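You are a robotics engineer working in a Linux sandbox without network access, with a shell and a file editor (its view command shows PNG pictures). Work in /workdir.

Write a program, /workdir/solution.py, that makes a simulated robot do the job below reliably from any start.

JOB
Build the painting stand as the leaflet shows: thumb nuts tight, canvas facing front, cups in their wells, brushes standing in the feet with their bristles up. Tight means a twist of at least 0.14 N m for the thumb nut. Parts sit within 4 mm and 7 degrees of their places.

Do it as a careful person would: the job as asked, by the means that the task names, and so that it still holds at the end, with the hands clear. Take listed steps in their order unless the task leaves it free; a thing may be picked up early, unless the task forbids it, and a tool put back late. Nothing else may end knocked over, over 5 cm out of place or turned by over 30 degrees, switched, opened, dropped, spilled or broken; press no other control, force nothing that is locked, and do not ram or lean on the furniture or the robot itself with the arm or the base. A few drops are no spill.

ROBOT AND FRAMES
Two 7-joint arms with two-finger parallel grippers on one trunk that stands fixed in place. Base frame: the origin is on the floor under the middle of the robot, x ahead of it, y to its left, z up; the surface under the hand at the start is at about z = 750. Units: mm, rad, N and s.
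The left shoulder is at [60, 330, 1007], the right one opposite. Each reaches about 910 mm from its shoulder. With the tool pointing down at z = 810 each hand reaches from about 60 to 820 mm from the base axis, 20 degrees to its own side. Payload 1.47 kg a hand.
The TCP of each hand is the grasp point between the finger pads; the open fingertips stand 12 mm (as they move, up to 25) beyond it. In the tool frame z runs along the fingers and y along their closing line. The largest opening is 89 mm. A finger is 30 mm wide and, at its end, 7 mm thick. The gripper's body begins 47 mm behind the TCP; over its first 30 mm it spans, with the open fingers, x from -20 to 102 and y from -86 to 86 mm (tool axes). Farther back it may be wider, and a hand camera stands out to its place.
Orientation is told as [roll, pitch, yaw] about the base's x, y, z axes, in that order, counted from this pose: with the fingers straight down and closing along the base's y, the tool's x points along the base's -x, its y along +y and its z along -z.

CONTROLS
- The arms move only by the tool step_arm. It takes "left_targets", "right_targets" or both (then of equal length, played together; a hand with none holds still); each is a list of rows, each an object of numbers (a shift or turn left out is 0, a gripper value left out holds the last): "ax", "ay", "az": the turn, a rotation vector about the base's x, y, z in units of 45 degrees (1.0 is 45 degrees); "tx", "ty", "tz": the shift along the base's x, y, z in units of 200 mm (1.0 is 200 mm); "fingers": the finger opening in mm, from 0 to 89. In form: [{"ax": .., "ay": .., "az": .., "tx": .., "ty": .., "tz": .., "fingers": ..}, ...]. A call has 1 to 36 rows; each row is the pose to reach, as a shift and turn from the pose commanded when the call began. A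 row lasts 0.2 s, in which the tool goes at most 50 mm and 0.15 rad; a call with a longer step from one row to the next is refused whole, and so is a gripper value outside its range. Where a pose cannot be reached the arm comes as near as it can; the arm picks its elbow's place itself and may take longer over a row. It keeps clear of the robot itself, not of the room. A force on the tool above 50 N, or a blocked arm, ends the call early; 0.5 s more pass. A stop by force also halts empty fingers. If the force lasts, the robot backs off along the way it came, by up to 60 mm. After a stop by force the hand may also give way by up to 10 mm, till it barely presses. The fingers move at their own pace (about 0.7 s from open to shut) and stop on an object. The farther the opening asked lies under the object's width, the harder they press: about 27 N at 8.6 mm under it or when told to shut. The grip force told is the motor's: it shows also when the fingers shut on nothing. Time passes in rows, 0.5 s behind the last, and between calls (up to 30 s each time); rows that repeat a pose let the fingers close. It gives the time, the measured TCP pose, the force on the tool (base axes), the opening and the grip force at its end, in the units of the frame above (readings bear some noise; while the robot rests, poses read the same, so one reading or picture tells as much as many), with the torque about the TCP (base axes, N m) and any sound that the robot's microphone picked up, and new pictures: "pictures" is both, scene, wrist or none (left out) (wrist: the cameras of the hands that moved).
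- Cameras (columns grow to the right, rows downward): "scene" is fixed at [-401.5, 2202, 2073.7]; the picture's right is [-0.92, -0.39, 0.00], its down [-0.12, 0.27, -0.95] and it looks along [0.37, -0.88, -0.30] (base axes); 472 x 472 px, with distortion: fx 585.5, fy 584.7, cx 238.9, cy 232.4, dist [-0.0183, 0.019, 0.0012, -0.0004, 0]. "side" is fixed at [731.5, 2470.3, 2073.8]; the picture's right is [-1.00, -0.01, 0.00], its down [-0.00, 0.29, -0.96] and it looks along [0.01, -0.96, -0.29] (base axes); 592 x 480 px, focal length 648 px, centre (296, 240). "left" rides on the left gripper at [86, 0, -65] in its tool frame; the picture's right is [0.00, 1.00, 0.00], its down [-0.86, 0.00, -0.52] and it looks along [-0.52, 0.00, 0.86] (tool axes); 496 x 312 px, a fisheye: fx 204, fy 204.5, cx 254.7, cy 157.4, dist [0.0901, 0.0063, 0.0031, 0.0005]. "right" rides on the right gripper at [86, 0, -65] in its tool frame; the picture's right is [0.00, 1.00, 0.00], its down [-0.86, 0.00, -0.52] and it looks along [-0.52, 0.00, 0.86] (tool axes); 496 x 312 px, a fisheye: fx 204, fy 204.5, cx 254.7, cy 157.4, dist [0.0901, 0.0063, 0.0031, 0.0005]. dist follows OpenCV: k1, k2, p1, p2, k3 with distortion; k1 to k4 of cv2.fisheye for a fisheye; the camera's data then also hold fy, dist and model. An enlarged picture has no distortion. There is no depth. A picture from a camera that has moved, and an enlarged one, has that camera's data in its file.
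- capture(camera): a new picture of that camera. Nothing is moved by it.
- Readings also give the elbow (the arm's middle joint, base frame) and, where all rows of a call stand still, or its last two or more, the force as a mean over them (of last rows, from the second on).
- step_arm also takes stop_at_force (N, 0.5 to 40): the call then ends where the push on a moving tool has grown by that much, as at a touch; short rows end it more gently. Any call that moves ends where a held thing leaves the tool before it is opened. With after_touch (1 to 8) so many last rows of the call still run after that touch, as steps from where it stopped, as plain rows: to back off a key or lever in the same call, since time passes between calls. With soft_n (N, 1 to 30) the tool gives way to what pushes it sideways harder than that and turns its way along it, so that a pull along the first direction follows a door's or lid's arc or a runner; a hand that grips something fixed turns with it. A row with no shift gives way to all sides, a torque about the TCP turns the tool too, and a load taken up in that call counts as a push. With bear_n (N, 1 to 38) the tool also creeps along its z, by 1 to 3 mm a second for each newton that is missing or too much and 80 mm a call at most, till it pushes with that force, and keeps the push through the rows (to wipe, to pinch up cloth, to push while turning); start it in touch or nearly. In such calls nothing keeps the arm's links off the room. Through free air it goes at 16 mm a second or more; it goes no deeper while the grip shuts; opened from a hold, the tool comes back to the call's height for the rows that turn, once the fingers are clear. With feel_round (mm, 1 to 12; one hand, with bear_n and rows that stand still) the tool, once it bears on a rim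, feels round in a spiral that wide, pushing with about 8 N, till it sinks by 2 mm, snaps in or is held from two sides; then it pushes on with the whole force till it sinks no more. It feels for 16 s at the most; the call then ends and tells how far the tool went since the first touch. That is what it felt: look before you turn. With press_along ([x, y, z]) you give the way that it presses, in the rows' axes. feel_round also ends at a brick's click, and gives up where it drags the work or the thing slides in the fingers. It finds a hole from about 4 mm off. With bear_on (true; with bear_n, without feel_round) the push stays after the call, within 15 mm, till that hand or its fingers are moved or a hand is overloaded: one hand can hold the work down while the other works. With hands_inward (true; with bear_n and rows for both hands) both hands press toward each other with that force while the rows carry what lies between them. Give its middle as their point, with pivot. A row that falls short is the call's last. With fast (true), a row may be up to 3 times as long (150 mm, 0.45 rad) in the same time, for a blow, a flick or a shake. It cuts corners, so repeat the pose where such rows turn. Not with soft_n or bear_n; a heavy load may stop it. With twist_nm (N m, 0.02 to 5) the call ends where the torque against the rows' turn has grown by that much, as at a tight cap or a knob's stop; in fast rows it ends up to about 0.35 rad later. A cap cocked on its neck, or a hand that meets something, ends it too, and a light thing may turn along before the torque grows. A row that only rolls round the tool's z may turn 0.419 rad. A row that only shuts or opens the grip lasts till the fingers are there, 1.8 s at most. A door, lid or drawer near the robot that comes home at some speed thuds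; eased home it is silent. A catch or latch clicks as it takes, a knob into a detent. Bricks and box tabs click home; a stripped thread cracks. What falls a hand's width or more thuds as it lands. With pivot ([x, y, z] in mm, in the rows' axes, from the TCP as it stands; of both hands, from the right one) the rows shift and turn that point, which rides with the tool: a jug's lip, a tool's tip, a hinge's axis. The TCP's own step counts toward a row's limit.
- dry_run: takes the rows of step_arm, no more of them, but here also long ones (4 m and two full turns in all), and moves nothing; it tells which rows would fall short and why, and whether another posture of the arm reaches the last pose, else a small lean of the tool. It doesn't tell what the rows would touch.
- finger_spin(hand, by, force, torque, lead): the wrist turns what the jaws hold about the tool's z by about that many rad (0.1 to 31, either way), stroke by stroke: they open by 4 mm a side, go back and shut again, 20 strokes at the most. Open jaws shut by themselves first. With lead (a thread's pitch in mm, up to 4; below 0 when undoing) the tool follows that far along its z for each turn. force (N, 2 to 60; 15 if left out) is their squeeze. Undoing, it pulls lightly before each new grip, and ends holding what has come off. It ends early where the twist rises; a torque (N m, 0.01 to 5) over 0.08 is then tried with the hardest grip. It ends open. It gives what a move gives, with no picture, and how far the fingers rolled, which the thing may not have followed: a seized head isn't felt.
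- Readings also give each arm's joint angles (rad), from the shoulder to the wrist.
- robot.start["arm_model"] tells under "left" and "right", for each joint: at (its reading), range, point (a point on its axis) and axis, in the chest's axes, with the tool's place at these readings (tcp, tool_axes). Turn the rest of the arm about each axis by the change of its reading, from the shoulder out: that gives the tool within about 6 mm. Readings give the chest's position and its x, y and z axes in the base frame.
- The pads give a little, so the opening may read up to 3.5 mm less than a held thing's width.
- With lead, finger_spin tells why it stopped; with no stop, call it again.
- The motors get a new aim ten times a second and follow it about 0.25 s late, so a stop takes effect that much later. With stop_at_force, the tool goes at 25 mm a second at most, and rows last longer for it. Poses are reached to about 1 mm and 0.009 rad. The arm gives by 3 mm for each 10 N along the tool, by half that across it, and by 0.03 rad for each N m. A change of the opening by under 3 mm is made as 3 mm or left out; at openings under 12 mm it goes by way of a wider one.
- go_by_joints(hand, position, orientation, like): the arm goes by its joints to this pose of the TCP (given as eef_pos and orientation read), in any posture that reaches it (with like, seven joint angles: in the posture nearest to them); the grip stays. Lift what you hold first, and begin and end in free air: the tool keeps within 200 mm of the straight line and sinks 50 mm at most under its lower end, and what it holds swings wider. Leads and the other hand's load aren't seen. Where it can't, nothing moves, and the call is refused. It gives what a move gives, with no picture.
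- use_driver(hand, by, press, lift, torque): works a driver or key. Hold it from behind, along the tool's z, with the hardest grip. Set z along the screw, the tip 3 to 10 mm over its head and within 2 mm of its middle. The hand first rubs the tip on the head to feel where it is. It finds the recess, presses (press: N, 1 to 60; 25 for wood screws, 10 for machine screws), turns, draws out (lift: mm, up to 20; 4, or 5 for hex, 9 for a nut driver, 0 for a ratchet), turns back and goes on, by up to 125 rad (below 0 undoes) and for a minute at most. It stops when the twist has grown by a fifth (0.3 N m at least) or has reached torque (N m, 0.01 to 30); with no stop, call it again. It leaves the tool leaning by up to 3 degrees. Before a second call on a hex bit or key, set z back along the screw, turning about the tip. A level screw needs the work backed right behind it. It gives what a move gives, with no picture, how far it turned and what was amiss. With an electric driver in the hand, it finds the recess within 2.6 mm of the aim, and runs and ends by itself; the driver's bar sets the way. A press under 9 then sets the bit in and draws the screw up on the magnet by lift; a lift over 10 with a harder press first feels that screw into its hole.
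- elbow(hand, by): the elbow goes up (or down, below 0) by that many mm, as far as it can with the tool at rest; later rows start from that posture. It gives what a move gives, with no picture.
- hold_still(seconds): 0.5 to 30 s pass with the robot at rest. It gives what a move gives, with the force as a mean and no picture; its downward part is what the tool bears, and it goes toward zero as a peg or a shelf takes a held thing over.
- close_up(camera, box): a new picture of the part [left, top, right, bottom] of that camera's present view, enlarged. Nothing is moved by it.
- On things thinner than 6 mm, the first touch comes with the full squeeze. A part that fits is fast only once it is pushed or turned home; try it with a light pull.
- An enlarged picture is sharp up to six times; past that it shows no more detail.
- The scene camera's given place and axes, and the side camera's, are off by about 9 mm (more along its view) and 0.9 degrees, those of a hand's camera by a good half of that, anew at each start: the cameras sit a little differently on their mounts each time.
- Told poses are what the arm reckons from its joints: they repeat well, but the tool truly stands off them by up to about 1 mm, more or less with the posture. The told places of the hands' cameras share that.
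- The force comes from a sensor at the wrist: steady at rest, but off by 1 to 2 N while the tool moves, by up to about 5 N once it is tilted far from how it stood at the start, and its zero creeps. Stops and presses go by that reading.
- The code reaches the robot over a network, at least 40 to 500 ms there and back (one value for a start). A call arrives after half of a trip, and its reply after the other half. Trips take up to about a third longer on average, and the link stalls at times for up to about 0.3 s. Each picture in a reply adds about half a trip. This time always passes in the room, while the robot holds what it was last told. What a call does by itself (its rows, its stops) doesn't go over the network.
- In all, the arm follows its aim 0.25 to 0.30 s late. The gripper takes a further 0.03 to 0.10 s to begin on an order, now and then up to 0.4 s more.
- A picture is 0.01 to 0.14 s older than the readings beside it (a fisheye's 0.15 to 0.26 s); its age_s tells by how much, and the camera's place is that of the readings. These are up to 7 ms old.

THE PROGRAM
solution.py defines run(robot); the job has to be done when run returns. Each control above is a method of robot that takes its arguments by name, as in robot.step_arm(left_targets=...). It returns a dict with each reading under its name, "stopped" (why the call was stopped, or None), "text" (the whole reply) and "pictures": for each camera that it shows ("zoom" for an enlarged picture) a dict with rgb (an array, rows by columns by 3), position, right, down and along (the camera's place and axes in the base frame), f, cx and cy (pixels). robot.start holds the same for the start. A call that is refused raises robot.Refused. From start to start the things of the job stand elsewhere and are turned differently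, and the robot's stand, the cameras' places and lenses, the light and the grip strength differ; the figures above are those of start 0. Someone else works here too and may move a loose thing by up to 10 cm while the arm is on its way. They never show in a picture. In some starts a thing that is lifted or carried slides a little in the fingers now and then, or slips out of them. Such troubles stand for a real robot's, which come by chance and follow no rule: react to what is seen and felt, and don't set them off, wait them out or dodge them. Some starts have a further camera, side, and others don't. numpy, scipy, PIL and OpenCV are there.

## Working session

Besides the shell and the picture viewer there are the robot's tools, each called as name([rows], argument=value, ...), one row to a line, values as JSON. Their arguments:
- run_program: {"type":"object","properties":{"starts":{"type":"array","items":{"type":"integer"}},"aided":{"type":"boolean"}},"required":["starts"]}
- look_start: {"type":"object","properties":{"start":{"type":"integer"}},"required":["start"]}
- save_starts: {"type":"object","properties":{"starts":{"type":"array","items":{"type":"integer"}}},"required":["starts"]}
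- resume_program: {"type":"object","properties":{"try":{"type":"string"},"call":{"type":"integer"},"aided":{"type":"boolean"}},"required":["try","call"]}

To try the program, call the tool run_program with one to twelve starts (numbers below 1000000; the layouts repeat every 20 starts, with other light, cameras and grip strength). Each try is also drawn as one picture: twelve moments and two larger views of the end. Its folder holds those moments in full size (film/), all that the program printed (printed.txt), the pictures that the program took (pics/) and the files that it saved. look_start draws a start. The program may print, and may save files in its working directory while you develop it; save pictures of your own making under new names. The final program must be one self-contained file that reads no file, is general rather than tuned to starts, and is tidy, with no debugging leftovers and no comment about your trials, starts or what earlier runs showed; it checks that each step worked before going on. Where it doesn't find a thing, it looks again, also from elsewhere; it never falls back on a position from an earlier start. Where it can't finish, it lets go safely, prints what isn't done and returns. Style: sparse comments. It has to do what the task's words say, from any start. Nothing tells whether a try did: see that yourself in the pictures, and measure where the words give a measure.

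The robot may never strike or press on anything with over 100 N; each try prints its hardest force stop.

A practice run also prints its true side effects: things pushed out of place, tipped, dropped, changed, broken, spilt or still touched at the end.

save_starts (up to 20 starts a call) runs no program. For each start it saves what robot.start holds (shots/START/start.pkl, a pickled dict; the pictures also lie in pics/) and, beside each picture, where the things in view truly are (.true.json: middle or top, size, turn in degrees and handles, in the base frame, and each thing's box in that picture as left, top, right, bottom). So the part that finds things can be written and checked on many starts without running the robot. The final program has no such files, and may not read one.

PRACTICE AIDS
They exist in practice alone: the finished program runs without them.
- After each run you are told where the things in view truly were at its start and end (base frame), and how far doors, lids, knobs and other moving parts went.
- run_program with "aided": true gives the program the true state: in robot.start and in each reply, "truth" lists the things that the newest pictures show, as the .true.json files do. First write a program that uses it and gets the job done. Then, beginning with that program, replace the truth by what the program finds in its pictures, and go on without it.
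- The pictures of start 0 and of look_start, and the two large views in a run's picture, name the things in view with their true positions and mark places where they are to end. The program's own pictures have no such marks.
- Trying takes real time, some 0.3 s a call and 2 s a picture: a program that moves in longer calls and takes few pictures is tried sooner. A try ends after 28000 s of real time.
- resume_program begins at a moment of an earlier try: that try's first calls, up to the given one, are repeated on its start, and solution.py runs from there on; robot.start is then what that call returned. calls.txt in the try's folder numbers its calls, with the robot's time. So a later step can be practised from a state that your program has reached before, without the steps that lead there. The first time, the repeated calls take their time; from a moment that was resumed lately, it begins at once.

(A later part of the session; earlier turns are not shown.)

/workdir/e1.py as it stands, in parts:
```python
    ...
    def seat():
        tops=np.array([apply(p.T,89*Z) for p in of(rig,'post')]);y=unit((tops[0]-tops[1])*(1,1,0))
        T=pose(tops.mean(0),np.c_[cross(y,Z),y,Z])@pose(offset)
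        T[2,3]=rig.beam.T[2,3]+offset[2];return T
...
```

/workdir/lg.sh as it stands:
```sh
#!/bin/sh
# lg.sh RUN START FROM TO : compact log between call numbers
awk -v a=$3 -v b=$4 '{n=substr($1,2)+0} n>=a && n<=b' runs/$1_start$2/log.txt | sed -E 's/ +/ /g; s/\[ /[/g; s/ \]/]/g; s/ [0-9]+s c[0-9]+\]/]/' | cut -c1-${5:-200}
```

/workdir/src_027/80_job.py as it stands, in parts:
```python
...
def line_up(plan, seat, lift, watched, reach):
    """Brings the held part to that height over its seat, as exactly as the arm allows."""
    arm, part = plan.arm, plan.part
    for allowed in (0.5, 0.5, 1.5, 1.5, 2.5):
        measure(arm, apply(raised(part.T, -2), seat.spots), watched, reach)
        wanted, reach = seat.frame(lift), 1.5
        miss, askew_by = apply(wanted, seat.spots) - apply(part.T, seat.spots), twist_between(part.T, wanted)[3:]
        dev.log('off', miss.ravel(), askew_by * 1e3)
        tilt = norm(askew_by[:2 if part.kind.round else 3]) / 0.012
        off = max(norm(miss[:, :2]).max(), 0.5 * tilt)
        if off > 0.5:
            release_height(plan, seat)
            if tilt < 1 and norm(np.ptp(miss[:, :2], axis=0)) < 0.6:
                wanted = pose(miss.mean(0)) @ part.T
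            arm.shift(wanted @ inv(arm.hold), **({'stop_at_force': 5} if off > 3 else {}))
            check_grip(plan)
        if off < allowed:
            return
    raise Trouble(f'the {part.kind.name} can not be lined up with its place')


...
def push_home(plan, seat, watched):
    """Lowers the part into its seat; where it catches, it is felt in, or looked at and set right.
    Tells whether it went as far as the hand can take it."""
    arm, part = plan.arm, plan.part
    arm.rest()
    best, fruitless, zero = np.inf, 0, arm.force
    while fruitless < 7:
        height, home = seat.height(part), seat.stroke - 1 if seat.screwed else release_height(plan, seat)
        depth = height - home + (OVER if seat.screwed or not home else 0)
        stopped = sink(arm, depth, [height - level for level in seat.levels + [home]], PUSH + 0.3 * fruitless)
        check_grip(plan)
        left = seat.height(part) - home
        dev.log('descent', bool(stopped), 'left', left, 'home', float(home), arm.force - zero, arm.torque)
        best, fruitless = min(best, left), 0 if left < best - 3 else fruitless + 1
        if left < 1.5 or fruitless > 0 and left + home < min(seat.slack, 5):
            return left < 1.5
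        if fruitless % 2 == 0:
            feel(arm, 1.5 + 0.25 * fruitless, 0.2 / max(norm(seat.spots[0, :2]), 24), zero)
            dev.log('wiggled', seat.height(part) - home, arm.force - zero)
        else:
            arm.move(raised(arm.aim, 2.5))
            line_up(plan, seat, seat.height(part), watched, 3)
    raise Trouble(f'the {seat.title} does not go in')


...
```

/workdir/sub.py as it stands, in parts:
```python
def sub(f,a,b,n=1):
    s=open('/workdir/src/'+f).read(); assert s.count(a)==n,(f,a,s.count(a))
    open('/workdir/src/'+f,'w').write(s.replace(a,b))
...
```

```bash
cd /workdir; python3 sm.py 27 | grep -E "start|<|after|inspect|DETOUR|search|end #| w[0-9-]" | cut -c1-330; ls runs/027_start58 | grep -v "^[dk][0-9]"
```

```text
027_start41:
 #99 left foot: R m m m d19.6 w14.2 d-0.6 ok
 #153 right foot: R take0.01 <#160 right foot the foot is not where it was> search
 #267 right post: L m m d24.8 w20.3 d0.1 ok
  end #1023 1467s cpu162
027_start42:
 #99 left foot: inspect R m m d-0.0 after[-0.1 -0.4 0.0|-35 -1 -3]0.82
 #194 left post: inspect inspect L m m d0.2 after[0.4 0.1 0.5|-3 4 3]0.70
 #244 right post: L m m m m d24.9 w22.3 d0.5 ok
 #299 left block: L <#313 REFUSED go_by_joints it found no way there; nothing moved {'position': [557.99, -44.63, 1154.53], 'orientation> <#316 REFUSED go_by_joints it found no way there; nothing moved {'position': [574.92, 99.89, 1043.1], 'orientation':> m m m d0.5 ok
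 #394 ledge: L m m m d0.1 after[-1.0 0.1 0.2|2 1 1]0.96
 #564 rail: R <#578 REFUSED go_by_joints it found no way there; nothing moved {'position': [485.08, 13.79, 1178.43], 'orientation'> m m m m d-0.1 ok
 #624 mast: L m m m m m d68.0 w61.3 d24.2 w17.6 d0.1 ok
 #784 left nut: L m m m d0.8 spun(None 2.85 40.80 0, -0.5]) spun(None 0.25 40.80 -0.1, -0.3]) spun(the twist at the wrist rose to the torque asked for -0.24 40) after[-1.0 -1.2 3.2|12 -4 -1815]0.89 ok
 #835 right nut: R m m m d0.9 spun(None 3.32 40.80 0.2, -0.3]) spun(None 0.22 40.80 .2, -0.3]) spun(the twist at the wrist rose to the torque asked for -0.77 40) after[0.6 0.9 1.4|8 1 -89]0.86
  end #1069 1586s cpu160
027_start43: <#29 REFUSED go_by_joints it found no way there; nothing moved {'position': [300.0, 400.0, 1091.56], 'orientation':>
 #158 right foot: R m m d0.1 after[-0.5 -0.4 -0.1|-37 -1 1]0.90
 #384 ledge: L <#396 ledge the ledge is not between the fingers> search
 #415 ledge: L <#425 ledge the ledge is not between the fingers> search
 #501 canvas: R m m m m d-0.1 after[-0.0 -0.4 1.1|-0 1 3]0.78
 #667 mast: L m m d69.8 w66.6 d2.2 w2.1 d2.2 m m m m m d6.2 w6.0 d6.1 m m m d5.7 w5.2 d5.3 m d5.0 w4.8 d4.8 m m m <#848 mast the mast does not go in> m set
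 #1042 right nut: L <#1047 right nut there is no room to grip the nut there> ok
 #1051 right nut: L-DETOUR m set
 #1075 right nut: R m m m m d0.6 spun(None 3.42 40.70 , -0.2]) spun(None 0.72 40.50 0.1]) spun(the twist at the wrist rose to the torque asked for 0.31 38.) after[0.9 -0.8 2.4|-8 -18 -63]0.86
 #1218 left brush: L m m m m d0.3 after[-1.3 -2.1 0.2|32 -9 -0]0.74
  end #1310 2020s cpu194
027_start44:
 #99 left foot: R m m m d19.2 w12.6 d11.4 w6.6 d2.8 w-0.9 d-1.0 ok
 #216 left post: L m.72 m d0.3 after[0.4 -2.0 0.1|21 4 28]0.72
 #298 left block: R m m m m d-0.4 after[1.2 0.0 0.3|7 -13 6]0.95
 #395 ledge: R m m m d0.1 after[1.6 0.5 0.1|4 0 -8]0.99
 #445 canvas: R <#457 canvas the canvas is not between the fingers> search
 #615 mast: L m m m m d0.1 after[0.6 0.0 -0.7|-6 -3 -13]0.67
 #667 left washer: inspect L m m d0.2~ ok
 #759 left nut: R m m m d0.2 spun(None 3.23 38.40 2, 0.5]) spun(None 1.44 38.40 0.2, 0.5]) spun(the twist at the wrist rose to the torque asked for 0.93 38.) after[0.7 -0.6 1.4|14 -21 -1328]0.86
 #898 right cup: R <#898 right cup the left arm finds no free way> after[0.2 -1.7 -1.5|5 -2 0]0.82
  end #1047 1919s cpu212
027_start45:
 #191 left post: L m m d0.2 after[-0.0 -0.6 0.8|5 -0 3]0.68
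 #273 left block: R m m m d-0.4 after[1.2 0.5 0.3|6 4 1]0.93
 #363 ledge: L m m m m d0.3 after[1.7 -0.1 0.1|-2 -1 8]0.97
 #482 clamp: R take0.07 <#490 clamp the clamp is not where it was> search after[1.2 -0.5 -0.6|-1 -2 -1]0.77
 #609 mast: L m m.68 m m m d-0.4 after[0.1 1.3 1.1|-4 -7 -17]0.86
 #794 right nut: L-DETOUR m set
 #818 right nut: R m m m d0.7 spun(None 2.93 40.80 0.3, -0.6]) spun(None 0.73 40.80 4, -0.6]) spun(the twist at the wrist rose to the torque asked for 0.04 40.) after[0.7 0.8 1.4|-2 -3 -4]0.90
 #915 right cup: R take0.75 m m m m d3.5 w0.2 d0.3 ok
  end #1067 1639s cpu165
027_start46:
 #125 right foot: L m m m m d31.7 w28.9 d19.6 w16.0 d11.4 w5.4 d0.2 ok
 #201 left post: L <#214 left post the left arm was stopped on its way: stopped (left hand): the held thing left the tool; the > search inspect
 #415 ledge: L m m d0.4 after[1.0 -1.2 0.0|-5 -5 4]0.96
 #802 right nut: L <#813 REFUSED go_by_joints it found no way there; nothing moved {'position': [495.9, 431.71, 858.36], 'orientation':> <#814 right nut the left arm was stopped on its way: stopped (left hand): the held thing left the tool; the > search after[-0.5 0.4 -1.3|-2 5 0]0.91
 #838 right nut: L m m m m d0.3 spun(None 3.42 38.40 09, -0.31, -0.32]) spun(None 1.72 38.40 9, -0.32, 0.08]) spun(the twist at the wrist rose to the torque asked for 2.31 38.) after[-1.1 -0.5 1.4|0 -11 -1790]0.92
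 #934 right cup: R take0.08 <#941 right cup the cup is not where it was> search after[-0.2 -1.1 -1.4|5 -33 0]0.79
 #963 right cup: R take0.73 m m m d6.0 w2.9 d-0.0 ok
 #1011 left brush: R m m m m d-0.1 after[-1.8 0.2 0.8|3 -29 -0]0.91
 #1065 right brush: R m m m m d0.4 after[1.5 1.1 0.6|6 22 -2]0.59
  end #1121 1571s cpu182
027_start47:
 #145 right foot: R take0.01 <#151 right foot the foot is not where it was> search
 #228 left post: L m m d0.2 after[0.5 -2.0 -0.2|21 5 23]0.73
 #606 mast: L m m m m m m <#658 mast the mast can not be lined up with its place> m set
 #675 mast: L m m m d-0.4 after[0.6 -0.6 1.0|-4 5 -30]0.62
 #798 left nut: R m m m d0.7 spun(None 3.59 38.40 [-0.21, -0.17, 0.71]) spun(None 2.59 38.40 [-0.07, 0.04, 0.72]) spun(the twist at the wrist rose to the torque asked for 2.08 38.) after[0.7 0.3 1.1|-4 -1 83]0.93
 #846 right nut: L m m m.71 d1.0 spun(None 3.68 38.40 -0.34, 0.08, 0.72]) spun(None 0.57 38.40 0.15, 0.56]) spun(the twist at the wrist rose to the torque asked for 0.28 38.) after[-1.6 -0.0 1.7|-2 0 -7]0.92
 #941 right cup: R take0.76 m m d4.2 w0.1 d0.0 ok
 #1027 right brush: R <#1043 REFUSED go_by_joints it found no way there; nothing moved {'position': [580.52, -161.92, 1066.78], 'orientatio> m m m m d0.2 ok
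  end #1084 1694s cpu173
027_start48:
 #99 left foot: R m m d31.3 w27.8 d19.7 w17.4 d12.0 w8.6 d-0.1 after[0.2 -0.3 0.1|-35 -0 14]0.95
 #157 right foot: R m m d19.7 w17.1 d11.6 w7.9 d0.1 ok
 #211 left post: L m m m m d-0.1 after[0.2 -0.6 0.1|3 3 3]0.65
 #579 mast: L m m m m d211.7 w211.5 d211.6 m m d-2.3~ ok
 #750 left nut: R m m d0.7 spun(None 2.11 39.20 69, -0.25, -0.55]) spun(None 0.30 38.40 5, 0.03, -0.58]) spun(the twist at the wrist rose to the torque asked for 0.19 38.) after[1.1 -0.5 1.4|7 -12 -1377]0.82
 #792 right nut: L-DETOUR m set
 #815 right nut: R m m d0.4 spun(None 3.87 39.20 .84, 0.15, -0.71]) spun(None 1.18 38.40 8, -0.13, -0.61]) spun(the twist at the wrist rose to the torque asked for 0.98 38.) after[1.2 -0.6 1.7|-6 -3 -1264]0.87
 #974 right brush: R m m m d0.1 after[-1.1 -1.4 0.4|20 -19 -0]0.91
  end #1021 1566s cpu163
027_start49:
 #91 left foot: L <#104 left foot the left arm was stopped on its way: stopped (left hand): the held thing left the tool; the > search
 #125 left foot: R <#137 REFUSED go_by_joints it found no way there; nothing moved {'position': [571.3, 219.73, 847.76], 'orientation':> m m m m d11.9 w8.6 d0.2 ok
 #190 right foot: R m m d0.9 after[-0.3 -0.5 -0.0|-36 5 -1]0.83
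 #231 left post: L m m d0.2 after[0.3 -0.1 -0.5|3 2 -2]0.68
 #269 right post: L m m m d24.5 w20.9 d0.1 ok
 #318 left block: L <#331 REFUSED go_by_joints it found no way there; nothing moved {'position': [627.74, 45.55, 1146.12], 'orientation'> <#334 REFUSED go_by_joints it found no way there; nothing moved {'position': [624.34, 199.53, 1043.18], 'orientation> m m m d0.6 after[-0.0 1.6 0.2|3 1 3]0.91
 #730 right washer: L m m m m d0.0~ after[-0.1 1.1 0.0|-8 -7 0]0.90
 #781 left nut: inspect L m m m d0.6 spun(None 2.70 41.20 0.1]) spun(None 0.79 40.90 0.2, 0.2]) spun(the twist at the wrist rose to the torque asked for 0.70 40.) after[-0.3 0.4 -1.1|1 -23 -1723]0.88
 #907 right cup: R take0.70 <#921 REFUSED go_by_joints it found no way there; nothing moved {'position': [641.31, -64.89, 905.29], 'orientation'> m m d3.9 w-0.1 d-0.1 ok
 #955 left brush: L m m m m d0.3 after[-1.9 0.7 0.5|-11 -34 -0]0.94
 #1009 right brush: L-DETOUR <#1025 REFUSED go_by_joints it found no way there; nothing moved {'position': [490.95, -90.16, 1357.37], 'orientation> m set
 #1040 right brush: R m m m m d-0.1 after[1.2 0.4 0.3|-3 18 -0]0.88
  end #1091 1565s cpu208
027_start50:
 #98 left foot: R m m d0.1 after[0.4 -0.3 0.1|-36 -2 -0]0.86
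 #138 right foot: R m.64 m m d19.6 w14.0 d11.6 w6.1 d0.4 ok
 #201 left post: inspect inspect L m.63 m m m d-0.1 after[0.1 -0.1 0.3|1 1 8]0.67
 #302 left block: R m m d-0.3 after[1.1 -0.1 0.2|-2 0 -6]0.93
 #386 ledge: L m m m d0.5 after[1.0 0.4 -0.0|-2 -3 5]0.98
 #613 mast: L m m m d-0.1 after[0.7 0.0 -0.8|-4 0 -24]0.69
 #748 left nut: R m m d0.8 spun(None 3.38 38.40 57, -0.47, 0.14]) spun(None 1.19 38.40 [0.93, -0.27, 0.1]) spun(the twist at the wrist rose to the torque asked for 1.00 38.) after[0.6 0.1 1.3|-6 -27 81]0.90
 #788 right nut: L-DETOUR m set
 #811 right nut: R m m m m d0.5 spun(None 2.60 38.40 : [0.49, 0.08, 0.25]) spun(None -0.09 38.40 0.85, 0.03, 0.08]) spun(the twist at the wrist rose to the torque asked for -0.47 38) after[0.7 -0.7 1.9|-15 -22 -1405]0.88
 #958 left brush: L m m m d0.1 after[1.5 0.7 0.6|-17 24 -3]0.97
  end #1056 1812s cpu172
027_start53: <#57 REFUSED go_by_joints it found no way there; nothing moved {'position': [300.0, -400.0, 1091.55], 'orientation'>
 #103 left foot: inspect L m m d0.1 ok
 #150 right foot: R-DETOUR m set
 #328 left block: R take0.08 <#334 left block the block is not where it was> search
 #649 mast: L m m m m d-0.6 after[1.4 -0.6 -0.6|-5 -4 2]0.70
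 #844 right nut: R m m m.70 m.67 d0.6 spun(None 2.76 38.50 -0.2]) spun(None 1.35 38.50 0.5]) spun(the twist at the wrist rose to the torque asked for 0.73 38.) after[0.3 -0.3 1.6|-24 10 -3]0.94
 #993 left brush: L m.68 m m d0.1 after[0.8 -1.7 0.3|28 10 -0]0.94
  end #1092 1741s cpu184
027_start58:
 #85 left foot: R take0.03 <#89 left foot the foot is not where it was> search
 #518 rail: inspect search R-DETOUR m set
 #748 left nut: L take0.70 m m m d0.7 spun(None 2.28 41.30 6, -0.2]) spun(None 0.18 41.00 -0.3]) spun(the twist at the wrist rose to the torque asked for -0.12 40) after[-0.6 -1.9 3.6|-1 3 -17]0.96 ok
 #802 right nut: L <#814 REFUSED go_by_joints it found no way there; nothing moved {'position': [553.02, 355.99, 958.73], 'orientation'> <#815 REFUSED go_by_joints it found no way there; nothing moved {'position': [508.4, 363.56, 876.8], 'orientation': > <#818 REFUSED go_by_joints it found no way there; nothing moved {'position'
 #862 left cup: L take0.77 <#874 left cup the left arm was stopped on its way: stopped (left hand): the held thing left the tool; the c> search
 #939 right cup: R-DETOUR m set
 #964 right cup: R m m m d5.8 w1.4 d0.2 ok
  end #1107 1672s cpu198
calls.txt
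film
film.png
log.txt
pics
printed.txt
solution.py
texts.txt
```

View /workdir/runs/027_start58/film.png

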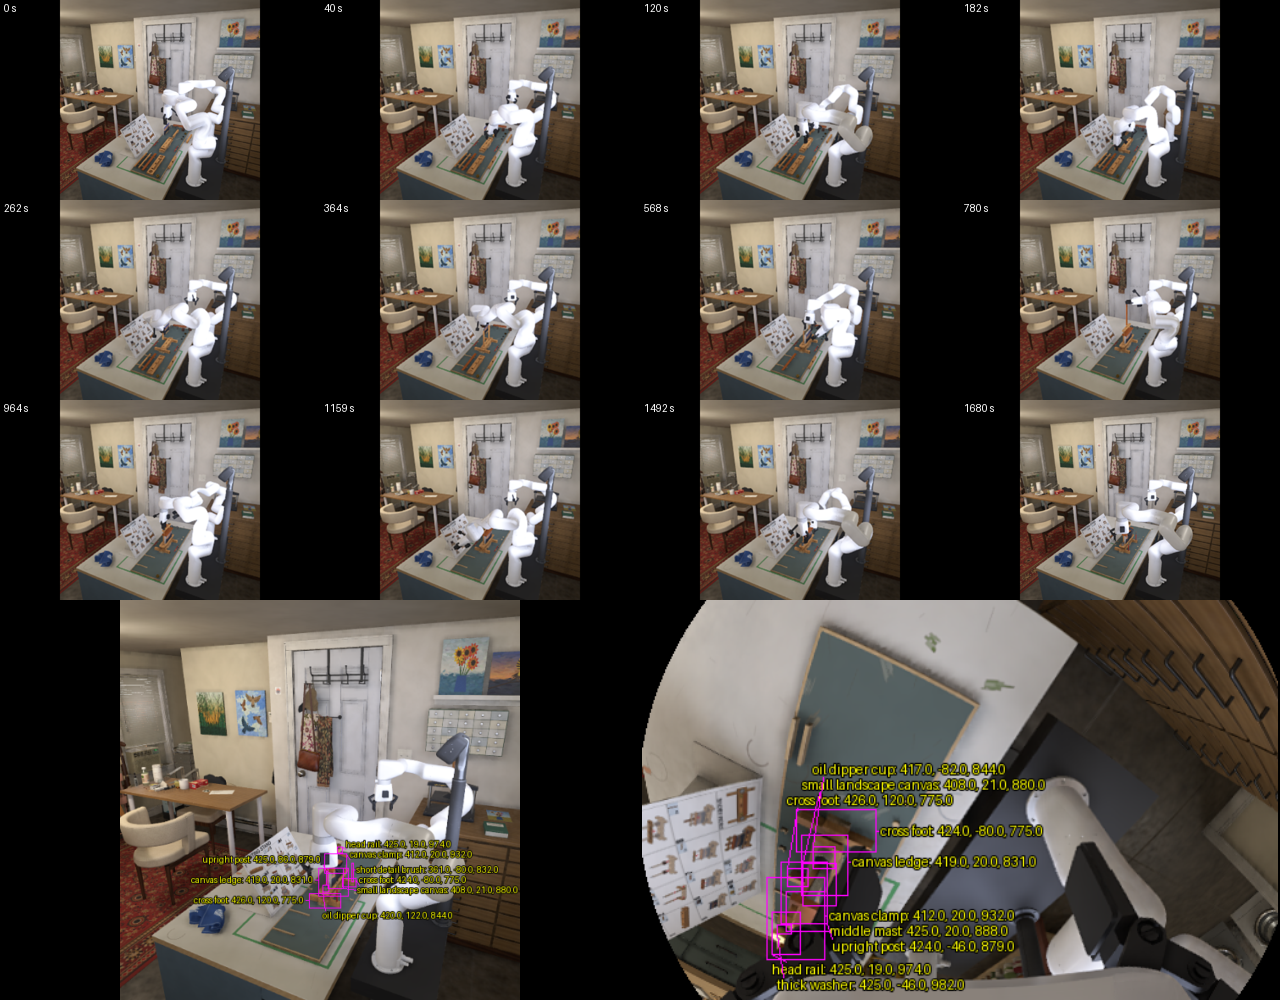

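```bash
cd /workdir && ./lg.sh 027 43 667 790 230 | grep -v "feel" | head -50; echo; ./lg.sh 027 47 606 720 230 | grep -v feel
```

```text
[667] after rail [0.71 -0.35 -0.22 0.16 11.19 1.22] [0.97] [0.94, 0.75, 0.72, 0.61, 0.91, 0.0] [0.67 -0.39 211.8]
[667] ===== mast
[667] plan mast left direct cost 9.59 tip [6. -0. 114.] w 20.00 pick z [-0. -0.26 -0.97] put z [0.97 -0. -0.26] x [0.26 -0. 0.97] up [-1. 0. 0.] [0. 0. 1.]
[674] take mast [0.27 -0.83 -0.08 0.5 0.03 2.61] 0.98
[677] down None [-0.11 0.35 -0.2 -2.7 -1.96 -3.63] [0.3 0.1 -0.8]
[678] gripped 20.00 [0.5 0.2 -0.7] [-0.04 0.08 -0.03]
[679] lifted 20.00 [0.4 0. -1.] [0.01 0.06 -0.03]
[685] measure [0.38, 0.32, 0.94] mast [4.4 -0.4 9.4 2.4 -32.2 0.3] 0.94 clamp [1.5 -1.2 0.6 1.2 1.5 0.7] 0.00 canvas [1.4 -1.1 0.6 1.2 1.5 0.7] 0.00 post [1.4 -1.1 0.6 1.2 1.5 0.9] 0.00 post [1.4 -1.1 0.5 1.2 1.5 0.5] 0.00 rail [1
[689] watched True [570.5 -36.6 1052.7] [-0.27 0.64 -0.72]
[695] measure [0.78, 0.75] mast [0.1 -0. -0. 0.7 -0.5 -0.7] 0.78 clamp [-0.7 -0.2 3.7 -1.3 3.9 2.9] 0.86 canvas [-0.6 -0.3 3.6 -1.1 5.8 0.3] 0.00 post [-0.7 -0.3 3.4 -1.3 6.4 1.7] 0.71 post [-0.6 -0.3 3.6 -1. 5.3 -1.2] 0.38 rail [
[695] off [-0.43 0.23 3.43] [-0.35 4.36 2.78]
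[698] descent True left 69.83 home 3.00 [-0.4 -0.2 -0.1] [0.09 0.08 0.15]
[701] wiggled 66.57 [0. -0.4 0.]
[703] descent True left 2.19 home 3.00 [0.2 -0.4 0.6] [0.06 -0.01 0.16]
[711] wiggled 2.15 [0.2 -0.3 2.9]
[713] descent True left 2.17 home 3.00 [0.3 -0.4 0.8] [0.06 -0.09 0.16]
[719] measure [0.74, 0.74] mast [-0.6 0.1 0.9 -0.9 -1.1 -0.5] 0.74 beam [0.7 1.8 -4.2 -1.8 -6.9 -0.2] 0.68 canvas [0.4 1.9 -4.6 -0.3 -2.6 8.1] 0.56 post [0.3 2.1 -4.4 -1.2 -9.2 -1.] 0.82 post [0.1 2.1 -4.3 -1.4 -8.5 1.2] 0.86 bloc
[719] off [-0.63 1.59 -6.05] [-0.65 1.47 -1.49]
[725] measure [0.76, 0.78] mast [-0.7 0.1 1.1 -0.7 1.4 -0.3] 0.78 beam [-0.3 -0.4 -0.6 -0.1 -1.6 -0.] 0.76 canvas [-0.5 -0.3 -0.6 -0.5 -3.3 -0.1] 0.55 post [-0.5 -0.4 -0.6 -0.1 -1.9 0.4] 0.77 post [-0.4 -0.4 -0.6 -0.4 -1.6 -0.5] 0
[725] off [-0.88 1.16 -5.12] [4.66 5.03 -2.12]
[731] measure [0.79, 0.79] mast [-0.8 -0.1 0.2 -0.8 5.2 -0.5] 0.79 beam [-0. -0.1 0.3 0.2 -1.2 0.4] 0.77 canvas [-0.2 -0.1 0.3 0.5 -1. 0.4] 0.55 post [-0.2 -0.1 0.4 0.3 -1.2 0.7] 0.80 post [-0.1 -0.1 0.4 0.2 -1.2 0.9] 0.90 block [
[731] off [-1.17 1.28 -5.08] [7.63 7.81 -1.49]
[737] measure [0.79, 0.79] mast [-0.1 -0.1 0.2 -0.5 -0.2 -0.7] 0.79 beam [0. -0.3 -0.1 0.2 -0.9 0.1] 0.79 canvas [-0.1 -0.4 -0.1 0.4 -1.5 0.9] 0.55 post [-0.1 -0.3 -0.1 0.2 -1. 0.3] 0.80 post [-0.1 -0.3 -0. 0.2 -0.9 -0.3] 0.89 blo
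[737] off [-1.18 1.07 -5.4] [8.7 8.98 -0.73]
[743] measure [0.8, 0.76] mast [-0.4 0.1 0.3 -1. -0.9 -0.7] 0.80 beam [-0.3 0.5 0.1 0.1 3.2 -0.5] 0.75 canvas [-0.2 0.5 0.1 0.6 0.7 -1.9] 0.65 post [0.2 0.5 0.1 0. 3.6 -2.4] 0.76 post [0. 0.5 -0. 0.2 3.2 1.4] 0.89 block [-0.2 0.5 
[743] off [-1.14 2.17 -5.66] [6.4 4.79 -4.]
[746] descent True left 6.23 home 6.00 [-0.5 -0.3 0.3] [0.08 0.12 0.16]
[757] wiggled 6.03 [-0.7 -0.7 2.9]
[759] descent True left 6.08 home 6.00 [0.3 -0.6 0.9] [0.06 -0.06 0.18]
[765] measure [0.74, 0.77] mast [-0.8 0.1 0.3 -1.3 6.4 -1.2] 0.77 beam [0.1 0.2 0.1 0.2 0. 0.6] 0.77 canvas [0.4 0.3 0. -2.1 23.8 5.7] 0.26 post [0. 0.1 0.1 0.1 0.4 0.5] 0.80 post [0. 0.1 0.1 0.2 0.3 0.8] 0.89 block [-0.1 0.6 0.4 
[765] off [-0.77 1.82 -0.39] [10.13 3.41 -1.66]
[771] measure [0.75, 0.75] mast [0.1 -0.4 0.5 1. -1.2 -0.8] 0.75 beam [-0.3 -0.3 -0.3 -0.7 0. 0.3] 0.68 canvas [-0.1 0. -0.3 -0.4 7.4 -1.3] 0.22 post [-0.3 -0.2 -0.4 -0.5 -0.3 0.2] 0.81 post [-0.2 -0.1 -0.2 -0.8 0.2 -0.7] 0.89 blo
[771] off [-0.34 1.17 -0.32] [14.35 5.8 -0.29]
[777] measure [0.75, 0.75] mast [-0.1 0.1 0.6 -0.4 -2.2 -1.2] 0.75 beam [-0.1 -0. 0.1 0.2 0.2 0.1] 0.67 canvas [-0.2 -0.2 0.1 -0.2 -3.1 1.6] 0.22 post [-0.1 -0.1 0.1 -0. 0.3 0.1] 0.79 post [-0.1 -0.1 0.1 0. 0.3 0.4] 0.90 block [-0
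[777] off [0.42 -0.53 -0.78] [-1.81 -0.11 2.51]
[780] descent True left 5.65 home 8.00 [0. -0.9 0.] [-0.06 -0.01 0.18]

[606] after rail [0.52 0.27 0.21 -0.29 13.12 0.01] [0.98] [0.97, 0.72, 0.68, 0.71, 0.9, 0.0] [0.51 0.31 212.21]
[606] ===== mast
[606] plan mast left direct cost 9.48 tip [6. -0. 114.] w 20.00 pick z [-0. -0.26 -0.97] put z [0.97 -0. -0.26] x [0.26 -0. 0.97] up [-1. 0. 0.] [0. 0. 1.]
[612] take mast [1.5 0.15 -0.02 0.37 0.09 2.2] 0.98
[615] down None [0.22 -0.79 -0.04 -2.57 1.84 -0.48] [-0.1 -0.1 0.]
[616] gripped 19.90 [0. -0.1 0.2] [0.01 -0.01 0.02]
[617] lifted 19.90 [0. -0.1 -0.2] [0.05 0.02 0.]
[623] measure [0.95] mast [-0.2 0.8 -0.1 5.2 2.7 -0.1] 0.95 clamp [2. 1.4 0.9 -1.7 3.9 4.2] 0.78 canvas [1.9 1.3 0.9 -1.7 3.9 3.5] 0.00 post [1.7 1.4 0.7 -1.7 3.9 2.6] 0.00 post [2. 1.4 0.9 -1.7 3.9 2.2] 0.00 rail [2.4 1.6 0.9 -1.
[627] watched True [509.9 -63.1 1035.2] [-0.49 0.49 -0.72]
[633] measure [0.81, 0.81] mast [0.1 -0.2 -0.6 0.5 -0. 0.4] 0.81 clamp [-0.3 -0.6 -0.5 3.6 -3.9 -5.4] 0.78 canvas [-0.3 -0.6 -0.6 2.5 -3. 2.2] 0.00 post [-0.4 -0.6 -0.3 2.6 -3.1 1.] 0.72 post [-0.4 -0.6 -0.7 2.6 -3. -2.3] 0.00 rai
[633] off [-0.96 -1.97 -0.69] [-5.75 2.92 0.88]
[639] measure [0.84, 0.84] mast [-0.3 0.4 -0.3 0.6 5.7 0.5] 0.84 clamp [0.2 -1.3 0.2 -1.9 4.6 -0.6] 0.77 canvas [0.1 -1.4 0.2 -1.7 3.6 -3.6] 0.00 post [0.1 -1.4 0. -1.7 3.8 -1.] 0.77 post [-0. -1.4 0.2 -1.7 3.5 -1.] 0.41 rail [0.3
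[639] off [1.51 -1.4 -0.03] [-6.34 -2.78 1.92]
[645] measure [0.74, 0.75] mast [-0.7 -0.3 -0.1 -1.3 3.6 -0.2] 0.74 clamp [-0.1 -1.1 0.3 -1.3 0.4 0.6] 0.78 canvas [-0.2 -1.1 0.3 -1.3 0.5 -1.1] 0.00 post [-0.2 -1.1 0.2 -1.3 0.5 0.2] 0.80 post [-0.2 -1.1 0.4 -1.4 0.5 -0.2] 0.41 r
[645] off [1.59 1.14 -0.45] [2.88 -7.32 1.23]
[651] measure [0.79, 0.79] mast [0.1 0. 0.2 -0. -2.8 0.7] 0.79 clamp [-0.3 0.9 -0. -0.3 -1.8 -0.8] 0.81 canvas [-0.1 0.9 -0.1 -0.3 -1.9 5.7] 0.00 post [-0.2 0.9 -0.1 -0.3 -1.9 0.7] 0.80 post [-0.1 0.9 -0. -0.1 -1.9 1.4] 0.39 rail 
[651] off [-0.97 1.16 0.59] [2.9 -4.51 -0.02]
[657] measure [0.73, 0.92] mast [1.4 -0.1 0.1 -0.1 -9.6 1.] 0.92 clamp [0.4 2. -0.6 3. -1. -0.2] 0.79 canvas [0.4 2.1 -0.6 2.5 -0.5 -1.7] 0.00 post [0.5 2.1 -0.4 2.6 -0.7 -0.8] 0.78 post [0.4 2.1 -0.8 2.4 -0.4 -0.3] 0.40 rail [0.5
[657] off [-2.17 2.25 -0.92] [3.04 5.09 -0.62]
[658] TROUBLE mast the mast can not be lined up with its place
[667] measure [0.95] mast [0.7 1.6 1. 0.2 0.1 0.7] 0.95 
[675] set down [0.22 -0.55 -5.98 -0. 0. 0.76] 0.98
[675] ===== mast
[675] plan mast left direct cost 11.66 tip [2. 0. 115.] w 20.00 pick z [-0. -0. -1.] put z [1. -0. 0.] x [0. 0. -1.] up [-1. 0. -0.] [0. 0. 1.]
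[679] take mast [-0.02 0.68 0.01 -0. -0. 0.09] 0.96
[682] down None [-0.19 -0.17 0.42 -1.99 2.01 -2.41] [-0.1 -0.2 0.8]
[683] gripped 19.90 [-0.1 -0.1 0.8] [0.08 -0.04 0.]
[684] lifted 19.90 [0. -0.3 0.3] [0.08 -0.01 -0.01]
[689] measure [0.85, 0.85] mast [0.3 -0.2 -0.1 1.4 11.8 -0.1] 0.85 clamp [0. -0. 0. 0. 0. 0.] 0.00 canvas [0. -0. 0. 0. 0. 0.] 0.00 post [-0. -0. 0. 0. 0. 0.] 0.00 post [0. 0. 0. 0. 0. 0.] 0.00 rail [0. -0. 0. 0. 0. 0.] 0.00 ledge
[693] watched True [507.2 -65.7 1034.3] [-0.49 0.49 -0.72]
[698] measure [0.84, 0.84] mast [-0.2 0. -0.8 0.5 -5.3 0.9] 0.84 clamp [1.4 0.4 1.2 -0.2 3.6 -5.6] 0.77 canvas [1.2 0.2 1.2 -1.5 3.5 -3.2] 0.00 post [1.2 0.2 1.1 -1.3 3.5 -1.3] 0.76 post [0.9 0.1 1.3 -1.6 3.4 -5.] 0.42 rail [1.9 0
[698] off [2.02 1.22 2.23] [2.96 3.99 -5.42]
[703] measure [0.84, 0.84] mast [-0.4 0.1 -0.2 -0.3 -0.4 1.1] 0.84 clamp [-0.2 -0.1 0. 0. -0.5 -0.8] 0.68 canvas [-0.1 -0. 0. 0.6 -0.5 -0.2] 0.00 post [-0.1 -0. 0.1 0.4 -0.4 -0.5] 0.75 post [-0.1 -0. -0. 0.8 -0.5 0.1] 0.42 rail [-
[703] off [0.02 0.26 0.33] [3.26 4.44 -7.54]
[707] descent True left -0.43 home 0.00 [0.1 0. 0.8] [0. 0.02 0.06]
[714] after mast [0.61 -0.6 0.97 -3.86 5.28 -29.68] [0.62, 0.62, 0.62] [0.72, 0.9, 0.72, 0.85, 0.82, 0.0, 0.67] [0.82 -0.34 126.97]
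[714] ===== left washer
[714] plan washer left direct cost 5.85 tip [0. -0. -3.] w 20.00 pick z [0. 0. -1.] put z [0. 0. -1.] x [0.5 -0.87 0.] up [0. 0. 1.] [0. 0. 1.]
```

```bash
cd /workdir && ./lg.sh 027 44 885 960 200 | grep -v feel; echo; ./lg.sh 027 43 384 470 200 | grep -v feel; ls -la --time-style=full-iso runs/027_start4[13]/log.txt runs/027_start43/d0* | sed -n '1,4p'
```

```text
[887] measure [0.85, 0.84] cup [0.1 0. 0.4 -1.1 -0.4 -0.] 0.85 beam [0.2 -0.2 0.3 -0.3 0.4 0.1] 0.72 ledge [0.2 -0.2 0.3 -0.4 0.5 0.2] 0.95 post [0.3 -0.2 0.3 -0.3 0.5 -0.3] 0.17 foot [0.2 -0.2 0.3 -0
[887] off [0.08 0.43 -0.07] [0.88 5. -2.39]
[890] descent True left -0.03 home 0.00 [0.6 0.5 0.3] [-0.16 -0.04 -0.02]
[898] after left cup [0.18 -0.22 0.06 8.91 4.62 2.05] [0.84, 0.86, 0.86] [0.77, 0.91, 0.65, 0.89, 0.88, 0.87, 0.0] [-5.77 102.01 81.8]
[898] ===== right cup
[898] plan cup right direct cost 2.99 tip [-1. 3. 4.] w 30.00 pick z [-0.11 -0.49 -0.87] put z [-0.13 0.48 -0.87] x [0.22 -0.84 -0.5] up [0. 0. 1.] [0. -0. 1.]
[898] TROUBLE right cup the left arm finds no free way
[905] after left cup [0.18 -1.73 -1.53 4.91 -1.56 0.05] [0.82, 0.82, 0.82] [0.57, 0.94, 0.6, 0.91, 0.0, 0.76, 0.0] [-5.86 100.24 80.41]
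[905] ===== right cup
[905] plan cup right direct cost 3.00 tip [-1. 3. 4.] w 30.00 pick z [-0.34 -0.37 -0.87] put z [-0.13 0.48 -0.87] x [0.22 -0.84 -0.5] up [-0. 0. 1.] [0. -0. 1.]
[911] take cup [1.81 0.47 -0.16 0.99 -1.43 -17.85] 0.75
[914] down None [-0.02 0.07 0.17 -0.55 1.02 -0.61] [0. 0.4 0.4]
[915] gripped 29.60 [0. 0.4 0.4] [-0.08 -0.06 0.03]
[916] lifted 29.60 [0.2 0.5 -0.1] [-0.1 -0.02 0.01]
[921] measure [0.86, 0.83] cup [0.4 0.3 0.1 -0.2 2.2 0.] 0.86 beam [1.3 -0.3 -1.1 -1. 2.3 -6.7] 0.55 ledge [1.6 -0.2 -1. -3. 3.3 -10.6] 0.94 post [1.1 -0.2 -1. -1.5 3.1 -10.3] 0.86 foot [0.7 -0.1 -0.9
[926] watched True [375.7 -181.1 937.9] [0.48 0. -0.87]
[932] measure [0.77, 0.83] cup [-0.3 1.1 -0.7 -24. -6.1 -0.] 0.83 beam [0.2 -0.4 0.3 -1.8 -0.5 0.5] 0.74 ledge [-0.2 -0.1 -0.1 -2.2 -0.7 2.2] 0.95 post [0.2 -0.2 0.2 -1.9 -1. 4.4] 0.81 foot [0.3 -0.2 
[932] off [0.26 -0.36 -0.1] [22.12 2.92 -2.88]
[938] measure [0.84, 0.83] cup [-0.1 0. 0.2 3.8 1.7 0.] 0.84 beam [-0.2 0.1 0.1 0.7 0.1 -0.1] 0.72 ledge [-0.2 0. 0.2 1. 0.3 0.1] 0.95 post [-0.2 0. 0.1 0.8 0.1 0.] 0.81 foot [-0.2 0.1 0.1 0.6 0.3 0.2
[938] off [-0.24 -0.1 -0.17] [-0.65 2.32 7.7]
[941] descent True left 0.07 home 0.00 [0.5 0.1 0.3] [-0.12 0. 0.03]
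[949] after right cup [0.28 -0.07 0.05 -11.39 -6.52 0.69] [0.79, 0.78, 0.79] [0.64, 0.9, 0.89, 0.9, 0.87, 0.79, 0.29] [-5.57 -102.11 82.16]
[949] ===== left brush
[949] plan brush left direct cost 3.85 tip [0. -2. -0.] w 7.20 pick z [-0. 0.38 -0.92] put z [0. -0.92 -0.38] x [0. -0.38 0.92] up [-0. 1. -0.] [0. -0. 1.]
[956] take brush [0.45 -0.25 -0.03 -0.87 -0. -1.85] 0.98
[959] down None [0.25 0.83 -0.11 5.17 1.85 3.28] [0.7 0.8 0.8]
[960] gripped 6.80 [0.7 0.8 0.8] [-0.12 0.09 0.05]

[384] after right block [0.69 -0.35 0.08 -2.48 -2.34 -30.27] [0.93] [0.89, 0.77, 0.98] [0.62 -66.08 47.08]
[384] ===== ledge
[384] plan ledge left direct cost 4.82 tip [-24. -9. 3.] w 7.50 pick z [-0. 0. -1.] put z [0. 0. -1.] x [-0. -1. -0.] up [-0. 0. 1.] [0. 0. 1.]
[391] take ledge [0.04 -0.13 -0.17 -1.47 0.08 2.42] 0.99
[394] down None [-0.12 0.6 -0.68 -0.54 2.91 -1.31] [0. 0.3 -0.6]
[395] gripped 7.10 [-0.4 0.3 0.6] [-0.1 0.04 -0.04]
[396] lifted 0.00 [0.1 0.3 -0.7] [-0.04 0. 0.]
[396] TROUBLE ledge the ledge is not between the fingers
[397] search ledge [491.02 364.21 761.67]
[415] found ledge [478.43 364.67 768.67] [-0. 0. 1.] 1.00 0.23 True True
[415] ===== ledge
[415] plan ledge left direct cost 4.86 tip [-24. -9. 3.] w 7.50 pick z [-0. 0. -1.] put z [0. 0. -1.] x [-0. -1. -0.] up [-0. 0. 1.] [0. 0. 1.]
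[420] take ledge [0.35 -0.14 -0.28 -1.63 -0.03 1.67] 0.99
[423] down None [0.27 0.14 -0.35 1.6 -1.97 -4.27] [0.1 0.3 -0.4]
[424] gripped 7.10 [-0.2 0. -0.2] [-0.11 0.03 -0.02]
[425] lifted 0.00 [0.2 0.2 -0.6] [-0.03 0.02 0.]
[425] TROUBLE ledge the ledge is not between the fingers
[426] search ledge [479.3 364.23 761.67]
[444] found ledge [468.31 364.44 768.66] [-0. 0. 1.] 1.00 0.23 True True
[444] ===== ledge
[444] plan ledge left direct cost 4.89 tip [-24. 9. 3.] w 7.50 pick z [-0. 0. -1.] put z [0. 0. -1.] x [0. 1. 0.] up [-0. 0. 1.] [0. 0. 1.]
[449] take ledge [0.2 -0.33 0.01 0.91 -0.12 2.08] 1.00
[452] down None [-0.05 0.18 -0.23 -0.86 4.12 -3.56] [0.3 -0.2 -0.8]
[453] gripped 7.10 [0.1 0.3 -0.4] [0.27 0.05 0.06]
[454] lifted 7.10 [0.3 0.2 -1.7] [-0.03 0.07 -0.01]
[460] measure [0.65, 0.85] ledge [-0.8 -0.2 -4.2 2.9 5.9 -2.4] 0.85 post [0. 0. 0. 0. 0. 0.] 0.00 post [-0. 0. 0. 0. 0. 0.] 0.00 beam [0. 0. 0. 0. 0. 0.] 0.00 
[464] watched True [603.6 -41.3 1061.2] [-0.3 0.72 -0.63]
-rw-r--r-- 1 agent agent  47694 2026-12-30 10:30:01.685582439 +0000 runs/027_start41/log.txt
-rw-r--r-- 1 agent agent 368145 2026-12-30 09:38:41.193452509 +0000 runs/027_start43/d0028_calibrate.jpg
-rw-r--r-- 1 agent agent 284198 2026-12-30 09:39:22.145454236 +0000 runs/027_start43/d0056_calibrate.jpg
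-rw-r--r-- 1 agent agent  68893 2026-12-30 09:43:35.397356315 +0000 runs/027_start43/d0107_take.jpg
```

```bash
cd /workdir && cat > e.py <<'EOF'
from sub import *
sub('80_job.py', "fruitless > 0 and left + home < min(seat.slack, 5):", "fruitless > 0 and left + home < min(seat.slack, 3 + 3 * fruitless):")
sub('80_job.py', "for allowed in (0.5, 0.5, 1.5, 1.5, 2.5):", "for allowed in (0.5, 0.5, 1.5, 1.5, 3.5):")
EOF
PYTHONPATH=. python3 e.py; for s in 11 16; do n=$(grep -m1 "===== canvas" runs/026_start$s/log.txt | sed -E 's/^\[([0-9]+).*/\1/'); echo "--- $s from $n"; ./lg.sh 026 $s $n $((n+420)) 170 | grep -vE "feel|measure| off |watched|gripped|lifted|down None" | head -42; done
```

```text
--- 11 from 511
[511] after ledge [0.19 -0.11 -0.33 0.41 1.85 0.7] [0.96] [0.91, 0.84, 0.98, 0.94, 0.92, 0.7, 0.79] [-5. 0.21 68.59]
[511] ===== canvas
[511] plan canvas right direct cost 2.70 tip [0. 0. 19.] w 16.00 pick z [0. 0.26 -0.97] put z [0. 0.26 -0.97] x [-0. -0.97 -0.26] up [0. -0. 1.] [0. 0. 1.]
[518] take canvas [0.58 0.44 -0.01 -0.6 0.42 1.55] 0.96
[530] DROP canvas aimed at [353. 290. 829.] w 12.90
[530] TROUBLE canvas dropped on purpose
[545] set down [6.57 1.65 0. 0. 0. 18.84] 0.17
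[545] ===== canvas
[554] inspect canvas [-10.44 -3.55 2.52 8.7 -110.54 -1.22] 0.43 0.65 False [0.11 0.01 0.99]
[561] inspect canvas [0.69 0.17 -0.5 -3.23 311.03 16.2] 0.21 0.37 False [-0.31 0. 0.95]
[561] search canvas [391.53 -168.6 761.75]
[579] found canvas [423.72 -171.54 778.67] [-0.98 -0.01 0.22] 1.05 0.54 False True
[579] roll canvas [423.72 -171.54 778.67] [-0. 0. 1.] [0. 1. 0.] [-0.72 -0.02 -0.7] [0.52 0.01 -0.85] [-0. 0.19 -0.98] [-0. 0.19 -0.98]
[590] beside [0.05 -0.59 -0.26 2.78 1.85 -0.24] [0. -0.6 0.5]
[592] beside [-0.41 0.61 0.34 2.05 -1.17 1.98] [0. 0.4 -1.]
[593] rolled [0.93 -11.79 -0.52 4.96 1.65 10.9] [1.89 12.51 -0.53 -5.22 -1.26 -5.66] [0. 7.1 2.6] [0.3 -8.9 -1.1] clock: 900.4
[598] ===== canvas
[608] inspect canvas [13.46 1.28 2.54 -22.76 -39.73 -46.05] 0.12 inf False [0.04 -0.02 1.]
[608] search canvas [423.72 -171.54 761.75]
[626] found canvas [456.11 -141.3 783.12] [-1. 0.01 -0.01] 1.03 0.56 False True
[626] push canvas right [456.11 -141.3 783.12] [-46.41 -62.92 0.] [51.91 3.09 0.] [0.96 0.06 0.26 0.06 -1. -0. 0.26 0.02 -0.97]
[631] down [0.21 -0.28 -40.2 -0.95 -0.26 0.79] [0.2 0.4 -0.9]
[632] pushed 51.74 [-0.1 0.4 -1.1]
[635] ===== canvas
[642] inspect canvas [-4.13 -2.54 4.45 40.11 56.59 108.07] 0.47 0.47 False [-1. 0.06 -0.05]
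[649] inspect canvas [-4.03 -1.92 0.79 -26.61 17.7 100.69] 0.35 0.16 False [-1. -0.01 -0.04]
[649] search canvas [485.97 -128.13 761.75]
[666] found canvas [479.39 -131.74 783.25] [-1. 0. 0.01] 1.03 0.56 False True
[666] push canvas right [479.39 -131.74 783.25] [16.94 76.33 0.] [-190.09 -98.3 0.] [-0.77 -0.5 0.41 -0.34 0.85 0.41 -0.55 0.17 -0.82]
[671] down [-0.13 0.04 -40.38 0.21 1.79 1.16] [0. 0.2 -1.4]
[672] pushed 213.43 [0.2 0.1 -1.4]
[675] ===== canvas
[682] inspect canvas [1.82 -0.36 7.95 -79.45 1.16 -77.94] 0.01 inf False [-1. 0.01 -0.08]
[682] search canvas [380.22 -190.01 761.75]
[698] found canvas [428.73 -173.53 822.27] [-0.61 -0.14 -0.78] 0.46 0.61 False False
[704] inspect canvas [-2.66 1.77 -3.4 28.96 60. -12.14] 0.33 0.54 False [-0.64 -0.08 -0.77]
[711] inspect canvas [-1.46 -0.52 2.23 17.07 -7.55 1.74] 0.33 0.56 False [-0.62 -0.14 -0.77]
[750] found canvas [426.9 -186.88 778.6] [-0.99 -0.14 0.01] 0.98 0.57 False True
[750] push canvas right [426.9 -186.88 778.6] [2.06 -50.02 0.] [-2.14 51.96 0.] [-0.04 1. -0. 1. 0.04 -0. 0. 0. -1.]
[754] down [-0.36 -0.02 -39.6 0.08 -2. 0.56] [0.2 0.4 -1.2]
[755] pushed 52.13 [0.1 0. -1.3]
[758] ===== canvas
--- 16 from 458
[458] after ledge [0.44 -0.67 -0.38 -1.39 -9.46 -2.18] [0.97] [0.83, 0.84, 0.95, 0.93, 0.92, 0.85, 0.72] [-5.27 -0.57 68.58]
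[458] ===== canvas
[469] inspect canvas [2.47 0.54 0.01 -0. -0.01 0.36] 0.78 0.54 True [0. -0. 1.]
[475] inspect canvas [2.07 0.18 -0.01 -0. -0.01 0.61] 0.91 0.54 True [0. -0. 1.]
[475] plan canvas right direct cost 2.82 tip [0. 0. 19.] w 16.00 pick z [0. 0.26 -0.97] put z [0. 0.26 -0.97] x [-0. -0.97 -0.26] up [0. -0. 1.] [0. 0. 1.]
[480] take canvas [-1.26 0.55 0.01 -0.77 0.3 0.52] 0.94
[489] DROP canvas L 111.53 at [698. -279. 929.] w 6.70
[489] TROUBLE canvas dropped on purpose
[490] search canvas [697.91 -279.1 761.89]
[501] found canvas [664.96 -277.83 782.67] [1. -0.01 0.01] 0.79 0.22 False False
[509] inspect canvas [-0.03 -0.1 2.07 6.77 -11.81 -3139.41] 0.58 0.24 False [1. 0. 0.01]
[515] inspect canvas [0.14 -0.1 1.47 -2.21 -13.18 -3140.65] 0.63 0.23 False [1. 0. 0.]
[515] ===== canvas
[515] push canvas right [665.1 -277.93 784.14] [36.37 -76.86 0.] [2.51 51.94 0.] [0.05 1. -0. 0.97 -0.05 -0.26 -0.26 0.01 -0.97]
[519] down [-0.08 -0.17 -40.02 2.07 1.01 1.03] [-0.9 0.1 -0.1]
[520] pushed 52.19 [-0.8 -0.1 -0.3]
[523] ===== canvas
[529] inspect canvas [-1.06 -2.76 0.22 -0.41 3.37 75.14] 0.64 0.25 False [1. 0. 0.]
[537] inspect canvas [-0.93 -2.48 0.17 -0.26 0.83 74.92] 0.70 0.26 False [1. 0. 0.]
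[537] push canvas right [654.03 -239.54 784.31] [37.44 68.57 0.] [-145.19 -28.71 0.] [-0.98 -0.19 0. -0.16 0.8 0.57 -0.11 0.56 -0.82]
[542] down [0.16 -0.49 -40.07 0.52 -1.94 1.8] [-1.9 1.1 1.]
[543] pushed 100.16 [-1.5 1.7 1.]
[546] ===== canvas
[553] inspect canvas [-3.26 3.03 10.18 11.31 -77.27 -27.58] 0.39 0.24 False [1. 0.04 0.06]
[560] inspect canvas [-1.67 2.72 8.98 27.14 -77.99 -17.95] 0.31 0.21 False [1. 0.03 0.08]
[560] search canvas [602.86 -268.32 761.89]
[578] found canvas [587.55 -262.88 804.82] [0.75 0.06 0.66] 0.44 0.25 False False
[586] inspect canvas [10.88 -12. 1.4 -18.08 0.77 2.28] 0.13 inf False [0.76 0.07 0.65]
[708] TROUBLE canvas no loose canvas is to be found
[708] ===== canvas
[769] found canvas [594.24 -257.66 780.97] [1. 0.07 0.07] 0.73 0.18 False False
[776] inspect canvas [0.9 -0.85 -2.15 0.91 2.61 -1.34] 0.66 0.25 False [1. 0.07 0.07]
[784] inspect canvas [0.58 -1.24 -2.38 2.93 -0.53 1.1] 0.67 0.25 False [1. 0.07 0.07]
[784] push canvas right [594.82 -258.9 778.59] [20.53 -83.22 0.] [-22.73 25.29 0.] [-0.67 0.74 0. 0.74 0.67 0. -0. -0. -1.]
[789] down [-0.17 -0.13 -39.95 2.82 -0.15 0.63] [-1.1 0.1 0.6]
[790] pushed 15.25 [-0.6 -1.7 0.7]
[793] STOPPED the canvas could not be built in
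[793] ===== left cup
[793] plan cup right direct cost 3.78 tip [1. -1. 4.] w 30.00 pick z [0.06 -0.25 -0.97] put z [0.18 -0.18 -0.97] x [0.68 -0.69 0.26] up [-0. -0. 1.] [0. 0. 1.]
[798] take cup [0.99 -0.14 0.48 -0.32 -1.47 -0.6] 0.81
[822] descent True left 0.42 home 0.00 [0.1 0.2 1.] [0. -0.09 -0.02]
[830] after left cup [0.48 -0.22 -0.21 -17.83 -18.85 -0.61] [0.88] [0.62, 0.91, 0.74, 0.66, 0.89, 0.79] [-5.18 102.3 81.32]
```

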